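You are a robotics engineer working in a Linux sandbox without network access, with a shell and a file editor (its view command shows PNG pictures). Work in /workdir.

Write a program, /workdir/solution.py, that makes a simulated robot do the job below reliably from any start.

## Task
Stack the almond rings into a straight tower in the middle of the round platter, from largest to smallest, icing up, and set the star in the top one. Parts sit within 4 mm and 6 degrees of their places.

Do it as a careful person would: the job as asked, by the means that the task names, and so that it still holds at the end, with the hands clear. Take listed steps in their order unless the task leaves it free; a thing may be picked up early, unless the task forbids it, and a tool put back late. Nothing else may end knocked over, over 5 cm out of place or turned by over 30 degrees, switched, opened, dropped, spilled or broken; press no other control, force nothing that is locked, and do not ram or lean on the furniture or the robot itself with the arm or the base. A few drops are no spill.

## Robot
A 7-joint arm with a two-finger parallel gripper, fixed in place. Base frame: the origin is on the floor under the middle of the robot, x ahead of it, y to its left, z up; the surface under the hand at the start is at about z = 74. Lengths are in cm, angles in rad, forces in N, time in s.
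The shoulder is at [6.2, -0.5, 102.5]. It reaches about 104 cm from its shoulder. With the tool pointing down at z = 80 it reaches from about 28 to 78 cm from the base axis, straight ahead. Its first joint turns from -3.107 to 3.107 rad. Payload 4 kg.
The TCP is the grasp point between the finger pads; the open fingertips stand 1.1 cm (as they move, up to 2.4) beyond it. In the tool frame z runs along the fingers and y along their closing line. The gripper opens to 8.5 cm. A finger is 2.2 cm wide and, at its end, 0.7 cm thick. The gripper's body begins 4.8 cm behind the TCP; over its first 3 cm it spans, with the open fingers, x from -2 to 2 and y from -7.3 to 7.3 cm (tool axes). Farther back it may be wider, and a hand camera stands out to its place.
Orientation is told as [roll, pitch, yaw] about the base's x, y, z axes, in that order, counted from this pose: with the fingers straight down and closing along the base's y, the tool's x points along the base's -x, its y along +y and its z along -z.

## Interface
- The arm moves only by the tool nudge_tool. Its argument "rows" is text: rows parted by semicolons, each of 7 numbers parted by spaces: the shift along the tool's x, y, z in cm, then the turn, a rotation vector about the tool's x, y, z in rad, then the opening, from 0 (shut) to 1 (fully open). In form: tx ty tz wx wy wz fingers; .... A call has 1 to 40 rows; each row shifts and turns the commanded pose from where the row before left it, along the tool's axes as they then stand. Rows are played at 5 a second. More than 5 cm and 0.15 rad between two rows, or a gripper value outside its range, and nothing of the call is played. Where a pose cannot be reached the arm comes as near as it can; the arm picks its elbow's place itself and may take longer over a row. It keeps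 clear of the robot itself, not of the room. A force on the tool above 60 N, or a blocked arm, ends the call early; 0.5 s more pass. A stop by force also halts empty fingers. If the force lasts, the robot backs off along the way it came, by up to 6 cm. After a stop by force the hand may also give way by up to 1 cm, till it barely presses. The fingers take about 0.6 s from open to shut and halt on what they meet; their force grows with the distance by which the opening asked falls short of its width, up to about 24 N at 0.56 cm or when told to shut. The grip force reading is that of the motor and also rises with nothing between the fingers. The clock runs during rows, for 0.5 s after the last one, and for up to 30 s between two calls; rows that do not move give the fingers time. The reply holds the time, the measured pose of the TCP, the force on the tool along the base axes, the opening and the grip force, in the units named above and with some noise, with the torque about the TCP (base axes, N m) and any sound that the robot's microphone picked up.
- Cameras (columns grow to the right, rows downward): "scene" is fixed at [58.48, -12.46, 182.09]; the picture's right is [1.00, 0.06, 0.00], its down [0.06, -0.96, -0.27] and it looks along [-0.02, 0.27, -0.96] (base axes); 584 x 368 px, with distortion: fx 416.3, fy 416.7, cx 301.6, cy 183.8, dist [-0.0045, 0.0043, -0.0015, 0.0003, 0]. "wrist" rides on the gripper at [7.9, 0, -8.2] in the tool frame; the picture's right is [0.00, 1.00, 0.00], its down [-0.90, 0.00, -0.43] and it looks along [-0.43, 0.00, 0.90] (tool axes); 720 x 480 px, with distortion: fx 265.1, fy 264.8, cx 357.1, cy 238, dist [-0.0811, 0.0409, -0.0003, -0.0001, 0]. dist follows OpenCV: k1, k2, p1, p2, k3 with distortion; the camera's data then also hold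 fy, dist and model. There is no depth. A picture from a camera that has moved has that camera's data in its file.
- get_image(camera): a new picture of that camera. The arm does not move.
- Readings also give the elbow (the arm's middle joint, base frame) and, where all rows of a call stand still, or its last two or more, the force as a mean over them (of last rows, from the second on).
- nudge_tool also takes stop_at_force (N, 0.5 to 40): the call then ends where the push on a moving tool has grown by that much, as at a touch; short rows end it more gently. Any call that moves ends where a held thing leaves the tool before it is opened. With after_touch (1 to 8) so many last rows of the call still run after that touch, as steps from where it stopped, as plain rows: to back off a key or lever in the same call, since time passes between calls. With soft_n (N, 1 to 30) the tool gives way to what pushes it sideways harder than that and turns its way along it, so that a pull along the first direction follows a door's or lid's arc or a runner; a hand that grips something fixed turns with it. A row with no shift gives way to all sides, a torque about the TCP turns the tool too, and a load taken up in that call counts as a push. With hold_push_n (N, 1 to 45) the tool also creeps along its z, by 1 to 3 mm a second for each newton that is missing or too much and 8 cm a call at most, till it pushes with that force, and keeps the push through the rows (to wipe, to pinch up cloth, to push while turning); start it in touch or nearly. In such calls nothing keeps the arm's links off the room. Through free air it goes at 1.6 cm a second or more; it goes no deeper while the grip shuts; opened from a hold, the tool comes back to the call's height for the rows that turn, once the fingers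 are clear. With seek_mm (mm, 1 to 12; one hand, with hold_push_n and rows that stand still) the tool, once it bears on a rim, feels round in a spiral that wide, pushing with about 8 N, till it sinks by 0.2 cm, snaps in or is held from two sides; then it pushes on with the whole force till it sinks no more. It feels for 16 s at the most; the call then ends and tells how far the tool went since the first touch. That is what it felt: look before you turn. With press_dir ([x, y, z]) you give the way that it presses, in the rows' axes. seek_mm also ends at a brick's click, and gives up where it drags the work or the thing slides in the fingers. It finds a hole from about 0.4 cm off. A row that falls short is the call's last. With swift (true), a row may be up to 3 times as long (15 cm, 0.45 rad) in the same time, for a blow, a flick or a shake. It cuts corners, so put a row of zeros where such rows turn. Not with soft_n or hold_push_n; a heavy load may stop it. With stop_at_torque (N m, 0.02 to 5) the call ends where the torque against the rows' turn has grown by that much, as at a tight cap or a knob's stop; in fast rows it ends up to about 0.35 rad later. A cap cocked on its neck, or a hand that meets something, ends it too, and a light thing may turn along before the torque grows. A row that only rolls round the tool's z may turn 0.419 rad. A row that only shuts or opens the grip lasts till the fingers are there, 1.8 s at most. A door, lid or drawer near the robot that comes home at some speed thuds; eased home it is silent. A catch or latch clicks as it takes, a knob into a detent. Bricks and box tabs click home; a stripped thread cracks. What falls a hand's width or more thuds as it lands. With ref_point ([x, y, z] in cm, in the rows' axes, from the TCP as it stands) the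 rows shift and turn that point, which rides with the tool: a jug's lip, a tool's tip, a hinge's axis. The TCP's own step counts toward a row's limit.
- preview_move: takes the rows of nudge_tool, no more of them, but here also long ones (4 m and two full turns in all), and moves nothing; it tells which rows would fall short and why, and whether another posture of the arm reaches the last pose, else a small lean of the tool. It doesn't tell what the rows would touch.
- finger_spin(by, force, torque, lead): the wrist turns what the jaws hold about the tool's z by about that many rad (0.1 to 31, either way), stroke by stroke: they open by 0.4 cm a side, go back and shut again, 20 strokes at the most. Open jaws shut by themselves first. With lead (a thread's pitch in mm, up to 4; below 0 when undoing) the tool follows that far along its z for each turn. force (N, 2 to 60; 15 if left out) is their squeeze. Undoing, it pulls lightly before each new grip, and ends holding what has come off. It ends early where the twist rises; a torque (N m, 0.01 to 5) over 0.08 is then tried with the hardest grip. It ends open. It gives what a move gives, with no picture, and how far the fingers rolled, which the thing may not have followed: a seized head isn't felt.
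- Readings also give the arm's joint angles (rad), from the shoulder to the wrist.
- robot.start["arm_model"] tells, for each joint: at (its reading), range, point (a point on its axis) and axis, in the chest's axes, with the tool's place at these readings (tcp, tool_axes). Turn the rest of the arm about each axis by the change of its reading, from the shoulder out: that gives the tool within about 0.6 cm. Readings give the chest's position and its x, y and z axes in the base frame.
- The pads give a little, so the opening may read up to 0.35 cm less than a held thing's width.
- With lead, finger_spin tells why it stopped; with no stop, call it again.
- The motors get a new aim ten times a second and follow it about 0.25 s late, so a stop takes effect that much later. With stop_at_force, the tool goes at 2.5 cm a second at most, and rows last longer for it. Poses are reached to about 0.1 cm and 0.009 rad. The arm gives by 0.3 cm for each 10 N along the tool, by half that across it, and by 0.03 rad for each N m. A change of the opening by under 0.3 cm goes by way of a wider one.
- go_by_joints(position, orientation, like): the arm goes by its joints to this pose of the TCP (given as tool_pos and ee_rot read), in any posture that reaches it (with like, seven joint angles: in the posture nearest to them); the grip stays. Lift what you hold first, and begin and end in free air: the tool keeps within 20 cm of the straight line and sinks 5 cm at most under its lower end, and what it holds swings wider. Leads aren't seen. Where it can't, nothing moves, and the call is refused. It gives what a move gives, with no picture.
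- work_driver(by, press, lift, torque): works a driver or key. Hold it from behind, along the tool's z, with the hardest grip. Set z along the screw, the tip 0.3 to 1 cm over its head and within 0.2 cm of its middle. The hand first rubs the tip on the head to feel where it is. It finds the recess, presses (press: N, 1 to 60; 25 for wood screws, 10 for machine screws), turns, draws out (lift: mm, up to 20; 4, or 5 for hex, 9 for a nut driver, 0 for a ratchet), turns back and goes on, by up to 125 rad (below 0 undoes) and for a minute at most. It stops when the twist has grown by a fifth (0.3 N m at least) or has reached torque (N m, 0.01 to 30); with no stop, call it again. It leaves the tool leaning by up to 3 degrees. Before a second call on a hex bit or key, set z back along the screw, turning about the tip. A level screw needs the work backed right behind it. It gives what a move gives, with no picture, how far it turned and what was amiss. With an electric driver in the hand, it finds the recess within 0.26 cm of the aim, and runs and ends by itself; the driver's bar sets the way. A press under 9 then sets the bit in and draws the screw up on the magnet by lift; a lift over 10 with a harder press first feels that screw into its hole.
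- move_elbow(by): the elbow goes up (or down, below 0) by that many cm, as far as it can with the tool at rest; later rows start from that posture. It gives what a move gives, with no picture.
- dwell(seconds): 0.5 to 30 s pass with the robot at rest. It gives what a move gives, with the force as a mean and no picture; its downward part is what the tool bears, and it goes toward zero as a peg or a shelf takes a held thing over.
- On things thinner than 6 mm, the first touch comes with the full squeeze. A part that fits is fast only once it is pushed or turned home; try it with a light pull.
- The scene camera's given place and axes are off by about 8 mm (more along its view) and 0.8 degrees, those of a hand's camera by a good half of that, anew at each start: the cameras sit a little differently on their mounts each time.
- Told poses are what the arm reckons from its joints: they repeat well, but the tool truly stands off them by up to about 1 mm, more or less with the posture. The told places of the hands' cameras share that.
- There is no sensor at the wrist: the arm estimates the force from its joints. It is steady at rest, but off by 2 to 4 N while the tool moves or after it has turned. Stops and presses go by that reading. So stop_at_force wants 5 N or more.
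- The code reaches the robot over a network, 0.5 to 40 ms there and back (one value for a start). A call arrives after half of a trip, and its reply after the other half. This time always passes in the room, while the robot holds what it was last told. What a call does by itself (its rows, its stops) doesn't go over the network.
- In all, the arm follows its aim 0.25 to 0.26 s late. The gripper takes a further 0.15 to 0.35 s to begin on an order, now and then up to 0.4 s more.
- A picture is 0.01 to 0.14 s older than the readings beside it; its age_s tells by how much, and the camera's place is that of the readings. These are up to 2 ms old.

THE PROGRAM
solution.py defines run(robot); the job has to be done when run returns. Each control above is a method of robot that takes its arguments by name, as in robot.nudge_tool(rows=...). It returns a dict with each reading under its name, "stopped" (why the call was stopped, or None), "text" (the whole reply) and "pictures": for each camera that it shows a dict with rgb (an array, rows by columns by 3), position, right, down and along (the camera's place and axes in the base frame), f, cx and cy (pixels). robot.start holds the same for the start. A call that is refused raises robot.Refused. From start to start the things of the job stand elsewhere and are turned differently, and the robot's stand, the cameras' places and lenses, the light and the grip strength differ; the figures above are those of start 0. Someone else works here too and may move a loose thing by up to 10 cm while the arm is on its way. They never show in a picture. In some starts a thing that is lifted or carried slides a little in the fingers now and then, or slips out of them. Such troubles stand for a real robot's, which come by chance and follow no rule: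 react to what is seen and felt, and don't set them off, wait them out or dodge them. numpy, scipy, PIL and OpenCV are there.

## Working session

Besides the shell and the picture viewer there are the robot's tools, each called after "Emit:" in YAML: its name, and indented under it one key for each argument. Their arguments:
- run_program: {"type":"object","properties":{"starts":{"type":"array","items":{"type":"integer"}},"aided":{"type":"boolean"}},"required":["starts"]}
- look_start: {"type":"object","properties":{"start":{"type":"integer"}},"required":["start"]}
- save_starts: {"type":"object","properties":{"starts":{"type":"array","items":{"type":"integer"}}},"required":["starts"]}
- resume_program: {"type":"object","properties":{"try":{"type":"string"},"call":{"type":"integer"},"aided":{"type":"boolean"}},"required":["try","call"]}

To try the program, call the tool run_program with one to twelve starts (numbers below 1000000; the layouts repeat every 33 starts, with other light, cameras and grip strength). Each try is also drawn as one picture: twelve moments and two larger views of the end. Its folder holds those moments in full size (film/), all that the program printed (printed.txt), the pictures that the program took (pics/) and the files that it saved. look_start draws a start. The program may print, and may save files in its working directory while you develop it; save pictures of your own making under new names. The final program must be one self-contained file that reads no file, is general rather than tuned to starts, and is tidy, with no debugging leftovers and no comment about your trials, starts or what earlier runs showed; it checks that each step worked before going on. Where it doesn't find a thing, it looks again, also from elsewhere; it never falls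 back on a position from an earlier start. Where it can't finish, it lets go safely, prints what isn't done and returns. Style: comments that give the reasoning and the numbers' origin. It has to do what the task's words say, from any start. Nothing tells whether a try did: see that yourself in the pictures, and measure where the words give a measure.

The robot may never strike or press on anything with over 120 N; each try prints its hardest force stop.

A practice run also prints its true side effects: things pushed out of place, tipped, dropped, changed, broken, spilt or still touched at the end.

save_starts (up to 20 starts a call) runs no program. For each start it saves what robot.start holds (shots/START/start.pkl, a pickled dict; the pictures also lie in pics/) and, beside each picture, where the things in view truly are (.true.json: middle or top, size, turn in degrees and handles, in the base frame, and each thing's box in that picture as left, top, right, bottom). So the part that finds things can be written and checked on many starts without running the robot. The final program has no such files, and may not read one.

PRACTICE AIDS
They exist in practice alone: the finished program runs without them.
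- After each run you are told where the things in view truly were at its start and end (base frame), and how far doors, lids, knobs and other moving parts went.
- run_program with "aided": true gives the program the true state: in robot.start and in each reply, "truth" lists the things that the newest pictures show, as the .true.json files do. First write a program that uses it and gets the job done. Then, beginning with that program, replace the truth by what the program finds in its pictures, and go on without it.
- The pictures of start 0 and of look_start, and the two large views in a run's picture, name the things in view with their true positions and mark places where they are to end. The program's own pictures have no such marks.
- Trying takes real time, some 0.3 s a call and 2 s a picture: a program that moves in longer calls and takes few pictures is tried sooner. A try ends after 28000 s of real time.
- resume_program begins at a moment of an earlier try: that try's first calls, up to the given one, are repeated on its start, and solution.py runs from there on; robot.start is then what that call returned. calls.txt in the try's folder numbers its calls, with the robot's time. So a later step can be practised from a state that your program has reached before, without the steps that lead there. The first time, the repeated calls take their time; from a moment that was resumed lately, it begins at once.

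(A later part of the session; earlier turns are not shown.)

```bash
cd /workdir && ls && cat build.sh && wc -l dev/p1_vision.py dev/p2_job.py && sed -n 1,420p dev/p1_vision.py
```

```text
__pycache__
build.sh
dev
lay.py
mont.py
pics
runs
shots
solution.py
start0
#!/bin/bash
cd /workdir
cat dev/p1_vision.py dev/p2_job.py > solution.py
if [ "$1" != final ]; then cat dev/harness.py >> solution.py; fi
if [ "$1" = chaos ]; then cat dev/chaos.py >> solution.py; echo "CHAOS=lambda part,n: $2" >> solution.py; fi
if [ "$1" = drill ]; then cat dev/drill.py >> solution.py; echo "DRILL=lambda r: $2" >> solution.py; fi
python3 -m py_compile solution.py && wc -l solution.py
  766 dev/p1_vision.py
  772 dev/p2_job.py
 1538 total
"""Stack the almond rings on the platter, largest first, and set the star in the top one.

Everything is measured with the hand camera, which is first calibrated on the platter. A ring is
found by its orange band, then identified and measured by fitting its icing zigzag: that works on
any background, also in the hand and on the tower, and shows that the icing is up. Each part is
measured just before it is gripped, again in the hand over its place, and once more after letting
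go. Lengths are in cm, angles in rad, in the robot's base frame.
"""
import copy
from collections import Counter, namedtuple
from itertools import product

import cv2
import numpy as np
from scipy.optimize import least_squares
from scipy.spatial.transform import Rotation

UP = np.array([0.0, 0.0, 1.0])

# ---- The parts, as measured on them ----

TABLE_Z = 74.0              # from the robot's description; only a first guess, the platter is touched
BOARD_THICK = 1.0
PLATTER_RADIUS, PLATTER_THICK = 9.0, 1.2
# A ring is named by its outer diameter. Its frame is in its middle, with z on the iced side.
RINGS = [round(14.6 - 0.8 * i, 1) for i in range(13)]
RING_WALL, RING_THICK = 1.5, 1.2
# The icing makes this many waves round each ring. Half a wave runs through these five corners,
# given outward and upward from the middle of the wall.
ICING_WAVES = dict(zip(RINGS, [24, 22, 21, 20, 18, 17, 16, 14, 13, 12, 10, 9, 8]))
ICING_OUT = np.array([-0.40, -0.22, 0.54, 0.80, 0.81])
ICING_UP = np.array([0.61, 0.645, 0.605, 0.24, 0.0])
# The star is a flat plate on a round collar with a peg below. Its frame is under the collar, the
# face that comes to rest on the top ring, with x along the plate and z toward the top point.
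STAR = "star"
PEG_LENGTH, COLLAR_RADIUS, COLLAR_THICK = 1.2, 1.88, 0.45
PEG_SHAPE = [(0.74, -PEG_LENGTH), (0.93, -0.95), (1.07, 0), (0.5, 1.2)]     # radius and height, with the stem
COLLAR_SHAPE = [(COLLAR_RADIUS, 0.1), (COLLAR_RADIUS, 0.36)]    # its edge is rounded
PLATE_MIDDLE, PLATE_OUTER, PLATE_INNER, PLATE_THICK = 2.13, 2.05, 1.0, 0.96
STAR_HEIGHT = PEG_LENGTH + PLATE_MIDDLE + PLATE_OUTER
PARTS = RINGS + [STAR]
# The card with the instructions stands behind the board: its foot from the platter's middle, how
# far it leans back for each cm of height, and how far to either side it may reach.
CARD_FOOT, CARD_SLOPE, CARD_REACH = 14.5, 0.5, 31.0


# ---- Geometry ----

def turn(vector):
    return Rotation.from_rotvec(vector).as_matrix()


def turn_between(first, second):
    """The rotation vector, in base axes, that takes the axes `first` to `second`."""
    return Rotation.from_matrix(second @ first.T).as_rotvec()


def unit(v):
    return v / np.maximum(np.linalg.norm(v, axis=-1, keepdims=True), 1e-9)


def wrap(angle):
    return (angle + np.pi) % (2 * np.pi) - np.pi


def way(angle):
    """Level unit vector(s) with this bearing."""
    return np.stack([np.cos(angle), np.sin(angle), np.zeros_like(angle)], -1)


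def circle(count):
    return way(np.linspace(0, 2 * np.pi, count, endpoint=False))


def level_distance(a, b):
    return np.linalg.norm((a - b)[..., :2], axis=-1)


class Pose:
    """A place p and axes R (as columns)."""

    def __init__(self, p=(0, 0, 0), R=None):
        self.p = np.array(p, float)
        self.R = np.eye(3) if R is None else R

    def __mul__(self, other):
        return Pose(self.place(other.p), self.R @ other.R)

    def inverse(self):
        return Pose(-self.R.T @ self.p, self.R.T)

    def place(self, points):
        return points @ self.R.T + self.p

    def place_balls(self, balls):
        return np.c_[self.place(balls[:, :3]), balls[:, 3]]

    def moved(self, shift, rotation=(0, 0, 0)):
        return Pose(self.p + shift, turn(rotation) @ self.R)

    def tilt(self):
        return np.arccos(np.clip(self.R[2, 2], -1, 1))

    def righting(self):
        """The shortest turn that makes its z point up."""
        return unit(np.cross(self.R[:, 2], UP)) * self.tilt()

    def toward(self, other, share):
        return self.moved(share * (other.p - self.p), share * turn_between(self.R, other.R))


FLIP = Pose(R=turn([np.pi, 0, 0]))


def body_balls(part):
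    """Balls that cover a part, as rows of x, y, z and radius in its frame."""
    if part == STAR:
        return np.array([[0, 0, z, PLATE_OUTER] for z in (PLATE_OUTER - PEG_LENGTH, PLATE_MIDDLE)])
    return np.c_[circle(48) * (part - RING_WALL) / 2, np.full(48, RING_WALL / 2)]


def underside(part, pose):
    """The height of a part's lowest point."""
    if part == STAR:
        return pose.place(np.vstack(STAR_PIECES))[:, 2].min()
    return pose.p[2] - (part - RING_THICK) / 2 * np.sin(pose.tilt()) - RING_THICK / 2


# ---- Pictures ----

def blur(image, sigma):
    return cv2.GaussianBlur(image, (0, 0), sigma)


def disc(size):
    return cv2.getStructuringElement(cv2.MORPH_ELLIPSE, (size, size))


def sample(image, uv):
    """Bilinear values at any array of pixel places; 0 outside the picture."""
    flat = np.clip(uv.reshape(-1, 2), -9, 9000).astype(np.float32)
    # remap wants a map that is shaped like a picture.
    padded = np.vstack([flat, np.zeros((256 - len(flat) % 256, 2), np.float32)]).reshape(-1, 256, 2)
    return cv2.remap(image, padded, None, cv2.INTER_LINEAR).ravel()[:len(flat)].reshape(uv.shape[:-1])


class View:
    """A picture with its camera. Colours are kept as ratios, which change little with the light."""

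    def __init__(self, picture, mount, on_hand=True):
        self.lens = picture
        axes = np.array([picture["right"], picture["down"], picture["along"]], float).T
        self.told = Pose(picture["position"], Rotation.from_matrix(axes).as_matrix())
        self.camera = self.told * mount
        self.rgb = red, green, blue = cv2.split(blur(picture["rgb"].astype(np.float32), 0.6))
        self.orange = (red - blue) / (red + blue + 20)      # rings 0.5, wood 0.25, board 0
        self.redness = (red - green) / (red + green + 20)   # platter's rim 0.5, rings 0.17
        self.gold = (green - blue) / (red + blue + 20)      # star 0.45, rings 0.27, wood 0.15
        # Icing is a light line, at most 4 pixels wide, on dough that has little blue in it.
        self.icing = blur(cv2.morphologyEx(blue, cv2.MORPH_TOPHAT, disc(9)), 0.7) / (blur(red, 2) + 30)
        self.soft_icing = blur(np.minimum(self.icing, 0.25), 1.3)
        self.clear = np.ones_like(red)
        if on_hand:
            # The gripper is the black patch that hangs on the picture's lower edge.
            bright = np.maximum(red, blue)
            dark = (bright < 0.4 * np.median(bright[:len(bright) // 2])) & (self.orange < 0.22)
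            labels = cv2.connectedComponents(cv2.morphologyEx(dark.astype(np.uint8), cv2.MORPH_OPEN, disc(3)))[1]
            self.clear -= cv2.dilate(np.isin(labels, labels[-1][labels[-1] > 0]).astype(np.float32), disc(11))

    def project(self, points):
        local = (points - self.camera.p) @ self.camera.R
        depth = np.maximum(local[..., 2], 1e-3)
        x, y = local[..., 0] / depth, local[..., 1] / depth
        k1, k2, p1, p2, k3 = self.lens.get("dist", np.zeros(5))
        r2 = x * x + y * y
        # Far outside the picture the lens polynomial means nothing and could fold back into it.
        capped = np.minimum(r2, 4.0)
        gain = 1 + capped * (k1 + capped * (k2 + capped * k3))
        u = x * gain + 2 * p1 * x * y + p2 * (r2 + 2 * x * x)
        v = y * gain + 2 * p2 * x * y + p1 * (r2 + 2 * y * y)
        f = self.lens["f"]
        return np.stack([f * u + self.lens["cx"], self.lens.get("fy", f) * v + self.lens["cy"]], -1)

    def sees(self, points):
        return sample(self.clear, self.project(points)) > 0.99

    def across(self, points, tangents):
        """Pixels of points on a curve, and the directions square to the curve there."""
        uv = self.project(points)
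        return uv, unit(self.project(points + 0.01 * tangents) - uv)[:, ::-1] * [1, -1]

    def pixels_per_cm(self, point):
        return self.lens["f"] / max((point - self.camera.p) @ self.camera.R[:, 2], 1.0)

    def at_height(self, point, z):
        """The point at height z that lies on the same line of sight."""
        sight = point - self.camera.p
        return point + sight * (z - point[2]) / sight[2]

    def looks_at(self, z):
        return self.at_height(self.camera.p + self.camera.R[:, 2], z)

    def plan(self, z, half, step):
        """A level grid at height z round the place looked at, and its pixels: a view from above."""
        middle = self.looks_at(z)
        ticks = np.arange(-half, half + step / 2, step)
        x, y = np.meshgrid(middle[0] + ticks, middle[1] + ticks)
        grid = np.stack([x, y, np.full_like(x, z)], -1)
        return grid, self.project(grid)

    def without(self, balls):
        """This view with the pixels struck out that these balls cover."""
        other = copy.copy(self)
        other.clear = self.clear.copy()
        for ball, (u, v) in zip(balls, np.clip(self.project(balls[:, :3]), -9000, 9000)):
            # 1.3: the wide lens stretches things that lie off its axis.
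            cv2.circle(other.clear, (int(u), int(v)), int(1.3 * ball[3] * self.pixels_per_cm(ball[:3])), 0, -1)
        return other


def band_mean(image, shown, inner, outer, step):
    """For each cell of a plan: the mean over a round band about it, and the share of it in sight."""
    ticks = np.arange(-int(outer / step) - 1, int(outer / step) + 2) * step
    radius = np.hypot(*np.meshgrid(ticks, ticks))
    band = np.clip(np.minimum(radius - inner, outer - radius) / step + 0.5, 0, 1).astype(np.float32)
    band /= band.sum()
    total, share = (cv2.filter2D(a, -1, band, borderType=cv2.BORDER_CONSTANT) for a in (image * shown, shown))
    return total / np.maximum(share, 0.05), share


def best_cells(score, grid, least, count, apart):
    """Up to `count` (score, point) at the peaks of a plan's score."""
    score, found = score.copy(), []
    while len(found) < count and score.max() > least:
        cell = np.unravel_index(score.argmax(), score.shape)
        found.append((score[cell], grid[cell]))
        score[level_distance(grid, grid[cell]) < apart] = -1
    return found


# ---- Fitting a model to a picture ----

# match: share of the model's line in sight that the picture bears out. seen: share in sight.
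Fit = namedtuple("Fit", "pose match seen")
NO_FIT = Fit(None, 0.0, 0.0)
# From close by, the right ring matches 0.85 to 1; the next size or a chance pattern stays near 0.6.
SURE, LIKELY = 0.88, 0.77
# The star's outline is partly lost against shadows and wood, and from afar it is small.
STAR_LIKELY, STAR_POSSIBLE = 0.58, 0.45
# How firmly a fit keeps to its start (squared pixels per squared cm or rad): x, y, z, two tilts, yaw.
FREE = np.array([2, 2, 2, 50, 50, 50.0])
RESTING = np.array([2, 2, 1e4, 1e5, 1e5, 50])
PINCHED = np.array([300, 300, 2, 5e3, 5e3, 1e4])    # between the pads a thing can mainly slide down


def peaks(profiles, offsets):
    """Place and height of each row's peak, to a fraction of a step; height 0 if it is at an end."""
    best = profiles.argmax(1)
    i = np.clip(best, 1, len(offsets) - 2)
    a, b, c = (profiles[np.arange(len(i)), i + k] for k in (-1, 0, 1))
    fraction = np.clip(0.5 * (a - c) / np.minimum(a - 2 * b + c, -1e-9), -1, 1)
    return offsets[i] + fraction * (offsets[1] - offsets[0]), np.where(best == i, b, 0)


def fall_across(image, uv, normal, offsets, half):
    """How much the image drops outward over 2 * half pixels, at offsets along each normal."""
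    line = uv[:, None] + offsets[:, None] * normal[:, None]
    return sample(image, line - half * normal[:, None]) - sample(image, line + half * normal[:, None])


def adjust(view, pose, points, target, normal, found, span, stiffness):
    """Gauss-Newton steps that bring model points onto the lines found; stray ones count little."""
    start = pose
    for _ in range(4):
        world = pose.place(points)
        uv = view.project(world)
        error = np.sum((target - uv) * normal, 1)
        slope = 1e3 * np.stack([np.sum((view.project(world + 1e-3 * e) - uv) * normal, 1) for e in np.eye(3)], 1)
        jacobian = np.hstack([slope, np.cross(world - pose.p, slope)])
        weighted = jacobian.T * (found / (1 + (3 * error / span) ** 2))
        gone = np.r_[pose.p - start.p, turn_between(start.R, pose.R)]
        step = np.linalg.solve(weighted @ jacobian + np.diag(stiffness), weighted @ error - stiffness * gone)
        pose = pose.moved(step[:3], step[3:])
    return pose, error


def shift_grid(spread):
    """Level shifts, 2 mm apart: from within 1 mm a fit finds its way."""
    ticks = np.arange(-spread, spread + 0.01, 0.2)
    return np.array([[x, y, 0] for x in ticks for y in ticks])


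def better(*fits):
    return max(fits, key=lambda fit: fit.match)


def best_fit(ranked, fit, tries):
    """Refine the best-scored (score, pose) pairs until one is beyond doubt."""
    best = NO_FIT
    for _, pose in sorted(ranked, key=lambda pair: -pair[0])[:tries]:
        best = better(best, fit(pose))
        if best.match > SURE:
            break
    return best


# ---- Rings ----

def icing_line(size):
    """Points along a ring's icing, with the line's direction and the dough's normal at each."""
    k = np.arange(8 * ICING_WAVES[size] + 1)
    corner = np.abs((k + 4) % 8 - 4)
    outward = way(k * 2 * np.pi / k[-1])
    offset = outward * ICING_OUT[corner, None] + UP * ICING_UP[corner, None]
    line = outward * (size - RING_WALL) / 2 + offset

    def two_per_stroke(a):
        return np.concatenate([0.75 * a[:-1] + 0.25 * a[1:], 0.25 * a[:-1] + 0.75 * a[1:]])

    return two_per_stroke(line), np.tile(unit(np.diff(line, axis=0)), (2, 1)), unit(two_per_stroke(offset))


ICING = {size: icing_line(size) for size in RINGS}
FEWEST_POINTS = 25      # about two waves of icing, or a third of the star's outline


def icing_in_sight(view, size, pose):
    points, tangents, normals = ICING[size]
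    world = pose.place(points)
    facing = np.sum(unit(view.camera.p - world) * (normals @ pose.R.T), 1) > 0.3
    shown = facing & view.sees(world)
    return points[shown], tangents[shown], shown.sum() / max(facing.sum(), 1)


def fit_ring(view, size, pose, stiffness=FREE):
    scale = view.pixels_per_cm(pose.p)
    # The strokes lie 6 mm or more apart, so a stroke is sought within 3 mm at the most.
    for reach in (0.3, 0.25, 0.25, 0.18, 0.12, 0.12):
        points, tangents, seen = icing_in_sight(view, size, pose)
        if len(points) < FEWEST_POINTS:
            return NO_FIT
        span = max(reach * scale, 1.6)
        offsets = np.linspace(-span, span, 17)
        uv, normal = view.across(pose.place(points), tangents @ pose.R.T)
        shift, height = peaks(sample(view.icing, uv[:, None] + offsets[:, None] * normal[:, None]), offsets)
        found = height > max(0.035, 0.35 * np.percentile(height, 75))
        pose, error = adjust(view, pose, points, uv + shift[:, None] * normal, normal, found, span, stiffness)
    return Fit(pose, np.mean(found & (np.abs(error) < max(0.6, 0.03 * scale))), seen)


def match_ring(view, size, guesses, spread, tries=5):
    """The best fit within `spread` of any guessed pose, however the ring is turned about its axis."""
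    shifts = shift_grid(spread)
    spins = [Pose(R=turn(UP * k * 2 * np.pi / 8 / ICING_WAVES[size])) for k in range(8)]
    ranked = []
    for guess in guesses:
        points = icing_in_sight(view, size, guess)[0]
        if len(points) < FEWEST_POINTS:
            continue
        points = points[np.linspace(0, len(points) - 1, min(len(points), 90)).astype(int)]
        world = np.array([(guess * spin).place(points) for spin in spins])
        scores = sample(view.soft_icing, view.project(world[:, None] + shifts[:, None])).mean(2)
        for _ in range(2):
            i, j = np.unravel_index(scores.argmax(), scores.shape)
            ranked.append((scores[i, j], (guess * spins[i]).moved(shifts[j])))
            scores[:, np.linalg.norm(shifts - shifts[j], axis=1) < 0.3] = -1
    return best_fit(ranked, lambda pose: fit_ring(view, size, pose), tries)


def ring_candidates(view, sizes, z):
    """(size, middle) of the bands that are more orange than both their sides, best first."""
    step = 0.25
    grid, uv = view.plan(z, 32, step)
    orange, shown = sample(view.orange, uv), sample(view.clear, uv)
    found = []
    for size in sizes:
        radius = (size - RING_WALL) / 2
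        wall, share = band_mean(orange, shown, radius - 0.5, radius + 0.5, step)
        inside = band_mean(orange, shown, radius - 1.75, radius - 1.2, step)[0]
        outside = band_mean(orange, shown, radius + 1.2, radius + 1.75, step)[0]
        score = (wall - (inside + outside) / 2) * np.clip(share / 0.6, 0, 1)
        found += [(value, size, point) for value, point in best_cells(score, grid, 0.1, 4, 2.0)]
    return [(size, point) for _, size, point in sorted(found, key=lambda item: -item[0])]


def askew(view, point, heights, tilts):
    """Guessed poses for a ring that shows at `point` but may lie higher, lower or aslant."""
    turns = [np.zeros(3)] + [axis * tilt for tilt in tilts for axis in circle(8)]
    return [Pose(view.at_height(point, z), turn(vector)) for z in heights for vector in turns]


def measure_ring(view, size, pose):
    """The fit of a ring within about 1 cm and 0.25 rad of this pose."""
    fit = match_ring(view, size, [pose], 0.8)
    if fit.match < SURE:
        guesses = askew(view, pose.p, pose.p[2] + np.arange(-1.2, 0.5, 0.4), [0.1, 0.2])
        fit = better(fit, match_ring(view, size, guesses, 1.0, 8))
    return fit


def identified(fit, least=LIKELY):
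    """A short arc would suit the next size too; the count of waves shows only on a long one."""
    return fit.match > least and fit.seen > 0.65


def find_rings(view, sizes, z):
    """{size: pose} for those of these rings that lie in the view, flat or nearly, about height z."""
    found, doubtful = {}, []

    def unclaimed(size, point):
        return size not in found and all(abs(size - other) > 2 * RING_WALL or level_distance(point, pose.p) > 2
                                         for other, pose in found.items())

    for size, point in ring_candidates(view, sizes, z):
        if unclaimed(size, point):
            fit = match_ring(view, size, [Pose(point)], 0.4, 2)
            if identified(fit, SURE):
                found[size] = fit.pose
            elif fit.seen > 0.5:
                doubtful.append((size, point, fit))
```

```bash
cd /workdir && sed -n 420,766p dev/p1_vision.py
```

```text
                doubtful.append((size, point, fit))
    # The rest may hang over the board's edge, or lie on the table beside it.
    fits = [(size, better(fit, match_ring(view, size, askew(view, point, [z - BOARD_THICK, z - 0.2], [0.14]), 0.4, 3)))
            for size, point, fit in doubtful if unclaimed(size, point)]
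    for size, fit in sorted(fits, key=lambda pair: -pair[1].match):
        if identified(fit) and unclaimed(size, fit.pose.p):
            found[size] = fit.pose
    return found


def leaning_poses(size, platter):
    """The poses in which a ring leans, icing outward, on the platter or on the tower of larger rings."""
    below = RINGS.index(size)
    # Its foot is on the board or the platter or, if it is steep, on a ledge of the tower.
    stands = [*product(np.arange(0.4, 1.5, 0.15), (-PLATTER_THICK, 0)),
              *product((1.2, 1.35), RING_THICK * np.arange(1, below))]
    poses = []
    for tilt, floor in stands:
        pose = Pose(R=turn([0, tilt, 0]))
        pose = pose.moved(UP * (floor - underside(size, pose)))
        x, y, z = pose.place(body_balls(size)[:, :3]).T
        tower = np.interp(z, RING_THICK * (np.arange(len(RINGS)) + 0.5), RINGS) / 2
        radius = np.where(z < 0.45, PLATTER_RADIUS, tower * (z < RING_THICK * below + 0.45))
        # So far out that its wall just touches.
        out = np.max(np.sqrt(np.maximum((radius + RING_THICK / 2) ** 2 - y * y, 0)) - x)
        poses += [Pose(platter, turn(UP * k)) * pose.moved([out, 0, 0]) for k in np.arange(0, 2 * np.pi, 0.15)]
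    return poses


def find_ring_at_tower(view, size, platter):
    """The pose of a ring that fell on the tower or against it, or None. No band stands out there."""
    seat = platter + UP * RING_THICK * (RINGS.index(size) + 0.5)
    tipped = askew(view, seat, seat[2] + np.array([-0.4, 0.2, 0.8]), [0.12, 0.25, 0.4])
    leaning = [pose for pose in leaning_poses(size, platter) if unit(view.camera.p - pose.p) @ pose.R[:, 2] > 0.1]
    for guesses, spread in (([Pose(seat)], 3.0), (tipped, 2.4), (leaning, 1.0)):
        fit = match_ring(view, size, guesses, spread, 12)
        if identified(fit):
            return fit.pose
    return None


class Bands:
    """Narrow bands of dough in several views, from which all known parts are struck out.

    They show a fallen ring however it lies, also on edge or with its icing down.
    """

    def __init__(self, views, size, z, cast):
        self.views, self.size, self.z = views, size, z
        self.maps = []
        for view in views:
            scale = view.pixels_per_cm(view.looks_at(z))
            orange = np.maximum(cv2.morphologyEx(view.orange, cv2.MORPH_CLOSE, disc(7)) - cast, 0) * view.clear
            band = cv2.morphologyEx(orange, cv2.MORPH_TOPHAT, disc(int(2.5 * RING_WALL * scale) | 1))
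            # Dough is more orange than the board by 0.4, and wood, such as the strip in front of the
            # board, by 0.24. The map runs from -0.5 on bare ground to 0.5 along a band's middle, and is
            # 0 where nothing can be told.
            dough = np.minimum(band / 0.15, 1) * np.clip((orange - 0.26) / 0.06, 0, 1)
            self.maps.append(blur((dough - 0.5) * view.clear, 0.3 * scale))

    def support(self, centres, normals):
        """The maps' values round rings with these middles and axes: (view, ring, point)."""
        first = unit(np.cross(normals, [1.0, 0.01, 0.0]))
        plane = np.stack([first, np.cross(normals, first)], 1)
        points = centres[:, None] + circle(32)[:, :2] @ plane * (self.size - RING_WALL) / 2
        return np.array([sample(values, view.project(points)) for view, values in zip(self.views, self.maps)])

    def trace(self):
        """The pose of a ring that runs along the bands, or None. Its z is on either side."""
        rng, radius = np.random.default_rng(0), (self.size - RING_WALL) / 2
        points = self.views[0].looks_at(self.z) + rng.uniform([-24, -24, -BOARD_THICK], [24, 24, self.size], (400000, 3))
        values = np.array([sample(values, view.project(points)) for view, values in zip(self.views, self.maps)])
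        points = points[(values.max(0) > 0.3) & (values.min(0) > -0.1)]
        if not len(points):
            return None
        # Draw rings at random through these points, then again and again near the best of them.
        normals = unit(rng.normal(size=(60000, 3)) + UP * rng.uniform(0, 4, (60000, 1)))
        centres = rng.choice(points, len(normals)) + radius * unit(np.cross(normals, rng.normal(size=normals.shape)))
        for spread in 0.6 * 0.7 ** np.arange(9):
            above_board = centres[:, 2] - radius * np.hypot(*normals.T[:2]) - self.z
            facing = np.max([np.abs(np.sum(unit(view.camera.p - centres) * normals, 1)) for view in self.views], 0)
            # It can't be under the table; seen edgewise it would suit any streak; and of two equal
            # fits the one that rests is meant.
            score = (self.support(centres, normals).mean((0, 2)) - (above_board < -BOARD_THICK - 0.3)
                     - (facing < 0.4) - 0.004 * np.abs(above_board))
            best = np.tile(np.argsort(-score)[:150], 30)
            pose = Pose(centres[best[0]], turn(unit(np.cross(UP, normals[best[0]])) * np.arccos(normals[best[0], 2])))
            centres = centres[best] + rng.normal(0, spread, (len(best), 3))
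            normals = unit(normals[best] + rng.normal(0, spread / radius, (len(best), 3)))
        values = self.support(pose.p[None], pose.R[None, :, 2])
        if np.mean(values > 0.1) < 0.25 or np.mean(values < -0.1) > 0.08:
            return None
        # A trace is good to some 4 mm, while a ring that lies on another is raised by 12 on one side.
        for z in (self.z, self.z - BOARD_THICK):
            if radius * np.sin(pose.tilt()) + abs(pose.p[2] - z) < 0.7:
                return Pose([*pose.p[:2], z])
        return pose


def settle_side(views, size, pose):
    """A traced ring's pose with z on its iced side, or None if the views don't tell."""
    sides = [pose, pose * FLIP]
    facing = [(view, side) for view in views for side in sides if unit(view.camera.p - side.p) @ side.R[:, 2] > 0.3]
    fits = [match_ring(view, size, [side.moved(0, way(k) * 0.07 * (k > 0)) for k in range(7)], 0.6)
            for view, side in facing]
    iced = better(NO_FIT, *(fit for fit in fits if fit.seen > 0.4))
    if iced.match > LIKELY:
        return iced.pose
    for view, side in facing:
        face = side.place(circle(200) * (size - RING_WALL) / 2 + UP * RING_THICK / 2)
        face = face[view.sees(face)]
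        # Icing would cover a quarter of this circle or more.
        if len(face) > 100 and np.mean(sample(view.icing, view.project(face)) > 0.06) < 0.07:
            return side * FLIP
    return None


# ---- The platter ----

RIM = circle(180)


def platter_outline(eye, top):
    """The platter's outline from this eye: the upper edge on the far side, the foot on the near."""
    # Its edges are rounded by 1.6 mm, and its lowest 2 mm are lost in its own shadow.
    rounding, height = 0.16, PLATTER_THICK - 0.2
    middle = top - UP * height / 2 + RIM * (PLATTER_RADIUS - 0.03 - rounding)
    sight = eye - middle
    normal = unit(RIM * sight[:, 2:] - UP * np.sum(sight * RIM, 1)[:, None])
    return middle + UP * np.clip(20 * normal[:, 2:], -1, 1) * (height / 2 - rounding) + normal * rounding


def platter_edges(view, top, reach):
    """Where the red rim ends, within `reach` of the outline: pixels, outward directions, found."""
    points = platter_outline(view.camera.p, top)
    uv, normal = view.across(points, np.cross(UP, RIM))
    normal *= np.sign(np.sum((uv - view.project(top)) * normal, 1))[:, None]
    span = max(reach * view.pixels_per_cm(top), 2.0)
    offsets = np.arange(-span, span, 0.25)
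    line = uv[:, None] + offsets[:, None] * normal[:, None]
    # The edge is placed by a colour difference: a ratio would push it toward the darker side.
    fall = fall_across(view.rgb[0] - view.rgb[1], uv, normal, offsets, 0.75)
    inside, outside = (sample(view.redness, line + k * normal[:, None]) for k in (-1.5, 3))
    board_beyond = sample(view.orange, line + 3 * normal[:, None]) < 0.3
    shift, height = peaks(fall * ((inside > 0.25) & (outside < 0.5 * inside) & board_beyond), offsets)
    return uv + shift[:, None] * normal, normal, (height > 4) & view.sees(points)


def rim_misfit(view, top, edges):
    pixels, normal, found = edges
    return np.sum((view.project(platter_outline(view.camera.p, top)) - pixels) * normal, 1)[found]


def fit_platter(view, top, reaches=(0.6, 0.2), free=2):
    """The middle of the platter's top (free=3: its height too), or None under a fifth of the rim."""
    for reach in reaches:
        edges = platter_edges(view, top, reach)
        if edges[2].mean() < 0.2:
            return None
        result = least_squares(lambda x, t=top, e=edges: rim_misfit(view, t + x @ np.eye(3)[:free], e),
                               np.zeros(free), loss="cauchy", f_scale=1 + 3 * reach)
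        top = top + result.x @ np.eye(3)[:free]
    return top if np.sum(np.abs(result.fun) < 1.0) > 0.2 * len(RIM) else None


def spot_platter(view, z):
    """(score, rough middle) of the best red circle of the platter's size."""
    step = 0.4
    grid, uv = view.plan(z, 70, step)
    shown = sample(view.clear, uv)
    # Red, but neither orange nor brown: in those the green lies well above the blue.
    red = np.clip(sample(view.redness - 1.5 * np.maximum(view.gold, 0), uv), 0, 0.4)
    rim, share = band_mean(red, shown, PLATTER_RADIUS - 0.7, PLATTER_RADIUS + 0.4, step)
    inside = band_mean(red, shown, PLATTER_RADIUS - 3, PLATTER_RADIUS - 1.5, step)[0]
    outside = band_mean(red, shown, PLATTER_RADIUS + 1.5, PLATTER_RADIUS + 3, step)[0]
    return best_cells((rim - inside - outside) * np.clip(share / 0.7, 0, 1), grid, -np.inf, 1, 1)[0]


def find_platter(view, z):
    """The middle of the platter's top, at about height z, or None. The camera may be uncalibrated."""
    top = fit_platter(view, spot_platter(view, z)[1], (1.5, 0.6, 0.2), free=3)
    return top if top is not None and abs(top[2] - z) < 4 else None


def calibrate(views, top):
    """The camera's offset from its told pose and the platter's middle, from views at several turns.

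    The height of the platter's top is given. Also returns the worst view's median misfit (pixels).
    """
    def apply(x):
        mount = Pose(x[:3], turn(x[3:6]))
        for view in views:
            view.camera = view.told * mount
        return mount, top + np.r_[x[6:], 0]

    def misfits(x, edges):
        middle = apply(x)[1]
        return [rim_misfit(view, middle, found) for view, found in zip(views, edges)]

    # The told pose is good to some 5 mm and half a degree.
    doubt = np.array([0.5, 0.5, 0.5, 0.008, 0.008, 0.008])
    x = np.zeros(8)
    for reach in (1.5, 0.6, 0.2):
        middle = apply(x)[1]
        edges = [platter_edges(view, middle, reach) for view in views]
        x = least_squares(lambda y, e=edges: np.concatenate(misfits(y, e) + [y[:6] / doubt]), x,
                          loss="soft_l1", x_scale=np.r_[doubt, 1, 1]).x
    worst = max(np.median(np.abs(m)) if len(m) > len(RIM) / 4 else np.inf for m in misfits(x, edges))
    return (*apply(x), worst)


def board_bearing(view, z, rough):
    """The bearing square to the board's long edges, which are the longest straight lines about."""
    grid, uv = view.plan(z, 35, 0.2)
    rise = np.gradient(blur(sample(view.orange, uv), 1.5))
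    shown = cv2.erode(sample(view.clear, uv), disc(15)) > 0.99
    strong = shown & (np.hypot(*rise) > 0.015)
    points, slope = grid[strong], np.arctan2(rise[0], rise[1])[strong]

    def longest_line(bearing):
        along = points[np.abs(np.sin(slope - bearing)) < 0.2] @ way(bearing)
        return np.bincount(((along - along.min()) / 0.5).astype(int)).max() if len(along) else 0

    return max(rough + np.arange(-0.75, 0.75, 0.01), key=longest_line)


# ---- The star ----

def star_pieces():
    """Corners of the star's convex pieces: peg, collar and five points."""
    def turned(shape):
        return np.vstack([circle(36) * radius + UP * z for radius, z in shape])

    def point(k):
        corners = [(0, 0), (PLATE_INNER, k - 0.5), (PLATE_OUTER, k), (PLATE_INNER, k + 0.5)]
        return np.array([[r * np.sin(0.4 * np.pi * a), side * PLATE_THICK / 2, PLATE_MIDDLE + r * np.cos(0.4 * np.pi * a)]
                         for r, a in corners for side in (-1, 1)])

    return [turned(PEG_SHAPE), turned(COLLAR_SHAPE)] + [point(k) for k in range(5)]


STAR_PIECES = star_pieces()
# The faces of its convex hull on which it may lie, as tilt and spin about its axis: on peg and
# collar, on collar and one point, on collar and two points, and on two points with the peg in the air.
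STAR_RESTS = [(0.87, k * np.pi / 9) for k in range(9)] + [(1.54, 0), (1.92, 1.36), (1.92, -1.36), (2.51, 0)]


def star_outline(view, pose):
    """Points in sight on the star's outline (its own frame), their outward directions, their share."""
    points, normals, hulls = [], [], []
    for piece in STAR_PIECES:
        uv = view.project(pose.place(piece))
        order = cv2.convexHull(uv.astype(np.float32), returnPoints=False).ravel()
        sides = np.roll(uv[order], -1, 0) - uv[order]
        outward = unit(sides[:, ::-1] * [1, -1])
        hulls.append((outward, np.sum(outward * uv[order], 1)))
        for a, b, length, normal in zip(order, np.roll(order, -1), np.linalg.norm(sides, axis=1), outward):
            count = int(np.clip(length / 2.5, 1, 12))
            points += [piece[a] + (piece[b] - piece[a]) * (k + 0.5) / count for k in range(count)]
            normals += [normal] * count
    points, normals = np.array(points), np.array(normals)
    beyond = view.project(pose.place(points)) + 1.5 * normals
    outer = np.all([(beyond @ outward.T - limit).max(1) > 0 for outward, limit in hulls], 0)
    shown = outer & view.sees(pose.place(points))
    return points[shown], normals[shown], shown.sum() / max(outer.sum(), 1)


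def fit_star(view, pose, stiffness):
    scale = view.pixels_per_cm(pose.p)
    for reach in (0.4, 0.3, 0.2, 0.12):
        points, normal, seen = star_outline(view, pose)
        if len(points) < FEWEST_POINTS / 2:
            return NO_FIT
        span = max(reach * scale, 2.0)
        offsets = np.linspace(-span, span, 25)
        uv = view.project(pose.place(points))
        # The sharpest change of colour among those where the gold ends.
        contrast = np.sqrt(sum(fall_across(channel, uv, normal, offsets, 0.75) ** 2 for channel in view.rgb))
        shift, height = peaks(contrast * np.clip(fall_across(view.gold, uv, normal, offsets, 2) / 0.1, 0, 1), offsets)
        edge = uv + shift[:, None] * normal
        found = (height > 5) & (sample(view.gold, edge - 2 * normal) > 0.27)
        pose, error = adjust(view, pose, points, edge, normal, found, span, stiffness)
    return Fit(pose, np.mean(found & (np.abs(error) < max(0.8, 0.06 * scale))), seen)


def rank_stars(view, guesses, spread):
    """(score, pose) for each guess, shifted to where it has the most gold inside its outline and not outside."""
    shifts, ranked = shift_grid(spread), []
    for guess in guesses:
        points, normal, _ = star_outline(view, guess)
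        if len(points) >= FEWEST_POINTS / 2:
            uv = view.project(guess.place(points) + shifts[:, None])
            scores = (sample(view.gold, uv - 2.5 * normal) - sample(view.gold, uv + 2.5 * normal)).mean(1)
            ranked.append((scores.max(), guess.moved(shifts[scores.argmax()])))
    return ranked


def match_star(view, guesses, spread, stiffness, tries=3):
    return best_fit(rank_stars(view, guesses, spread), lambda pose: fit_star(view, pose, stiffness), tries)


def by_silhouette(view, fit):
    """A fit of the star, rated anew by the share of its outline that has gold just inside and none outside."""
    if fit.pose is None:
        return fit
    points, normal, seen = star_outline(view, fit.pose)
    uv, step = view.project(fit.pose.place(points)), normal * max(0.15 * view.pixels_per_cm(fit.pose.p), 1.5)
    return Fit(fit.pose, np.mean(sample(view.gold, uv - step) - sample(view.gold, uv + step) > 0.08), seen)


def match_fallen_star(view, point, floor):
    """The best of the ways in which the star may lie about this point. Its facets would blur a finer rating."""
    guesses = []
    for (tilt, spin), yaw in product(STAR_RESTS, np.arange(24) * np.pi / 12):
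        pose = Pose(R=turn(UP * yaw) @ turn([0, tilt, 0]) @ turn(UP * spin)) * Pose(-UP * 0.9)      # about its middle
        guesses.append(pose.moved(view.at_height(point, floor - underside(STAR, pose))))
    ranked = sorted(rank_stars(view, guesses, 1.4), key=lambda pair: -pair[0])[:15]
    return better(NO_FIT, *(by_silhouette(view, fit_star(view, pose, RESTING)) for _, pose in ranked))


def measure_star(view, point, floors, maybe_fallen=False):
    """The fit of the star where its collar shows at this point, standing on one of these floors or fallen."""
    yaws = [turn(UP * yaw) for yaw in np.arange(12) * np.pi / 12]
    fit = better(*(match_star(view, [Pose(view.at_height(point, z + PEG_LENGTH), yaw) for yaw in yaws], 1.2, RESTING)
                   for z in floors))
    if not maybe_fallen or fit.pose is None or fit.match > LIKELY:
        return fit
    # With wood all round it, it lies on the table, the lowest floor.
    on_wood = np.median(sample(view.orange, view.project(point + circle(24) * 3.5))) > 0.13
    fallen = match_fallen_star(view, point, min(floors) if on_wood else max(floors))
    if fallen.match > max(0.85, by_silhouette(view, fit).match + 0.05):
        return fallen
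    # A fit that is free to tilt always gains a little, so it has to be clearly the better one.
    aslant = fit_star(view, fit.pose, FREE)
    return aslant if aslant.match > fit.match + 0.1 else fit


def find_star(view, floors, maybe_fallen=False):
    """The best fit of the star at the most golden spots of the view."""
    step = 0.25
    grid, uv = view.plan(np.median(floors) + PEG_LENGTH + 0.5, 32, step)
    gold, shown = sample(view.gold, uv), sample(view.clear, uv)
    core, share = band_mean(gold, shown, -1, 1.4, step)
    score = (core - band_mean(gold, shown, 3.0, 4.5, step)[0] / 2) * (share > 0.7)
    fits = [measure_star(view, point - UP * 0.5, floors, maybe_fallen) for _, point in best_cells(score, grid, 0.22, 2, 4.0)]
    # A piece of its outline would suit many a thing.
    return better(NO_FIT, *(fit for fit in fits if fit.seen > 0.7))
```

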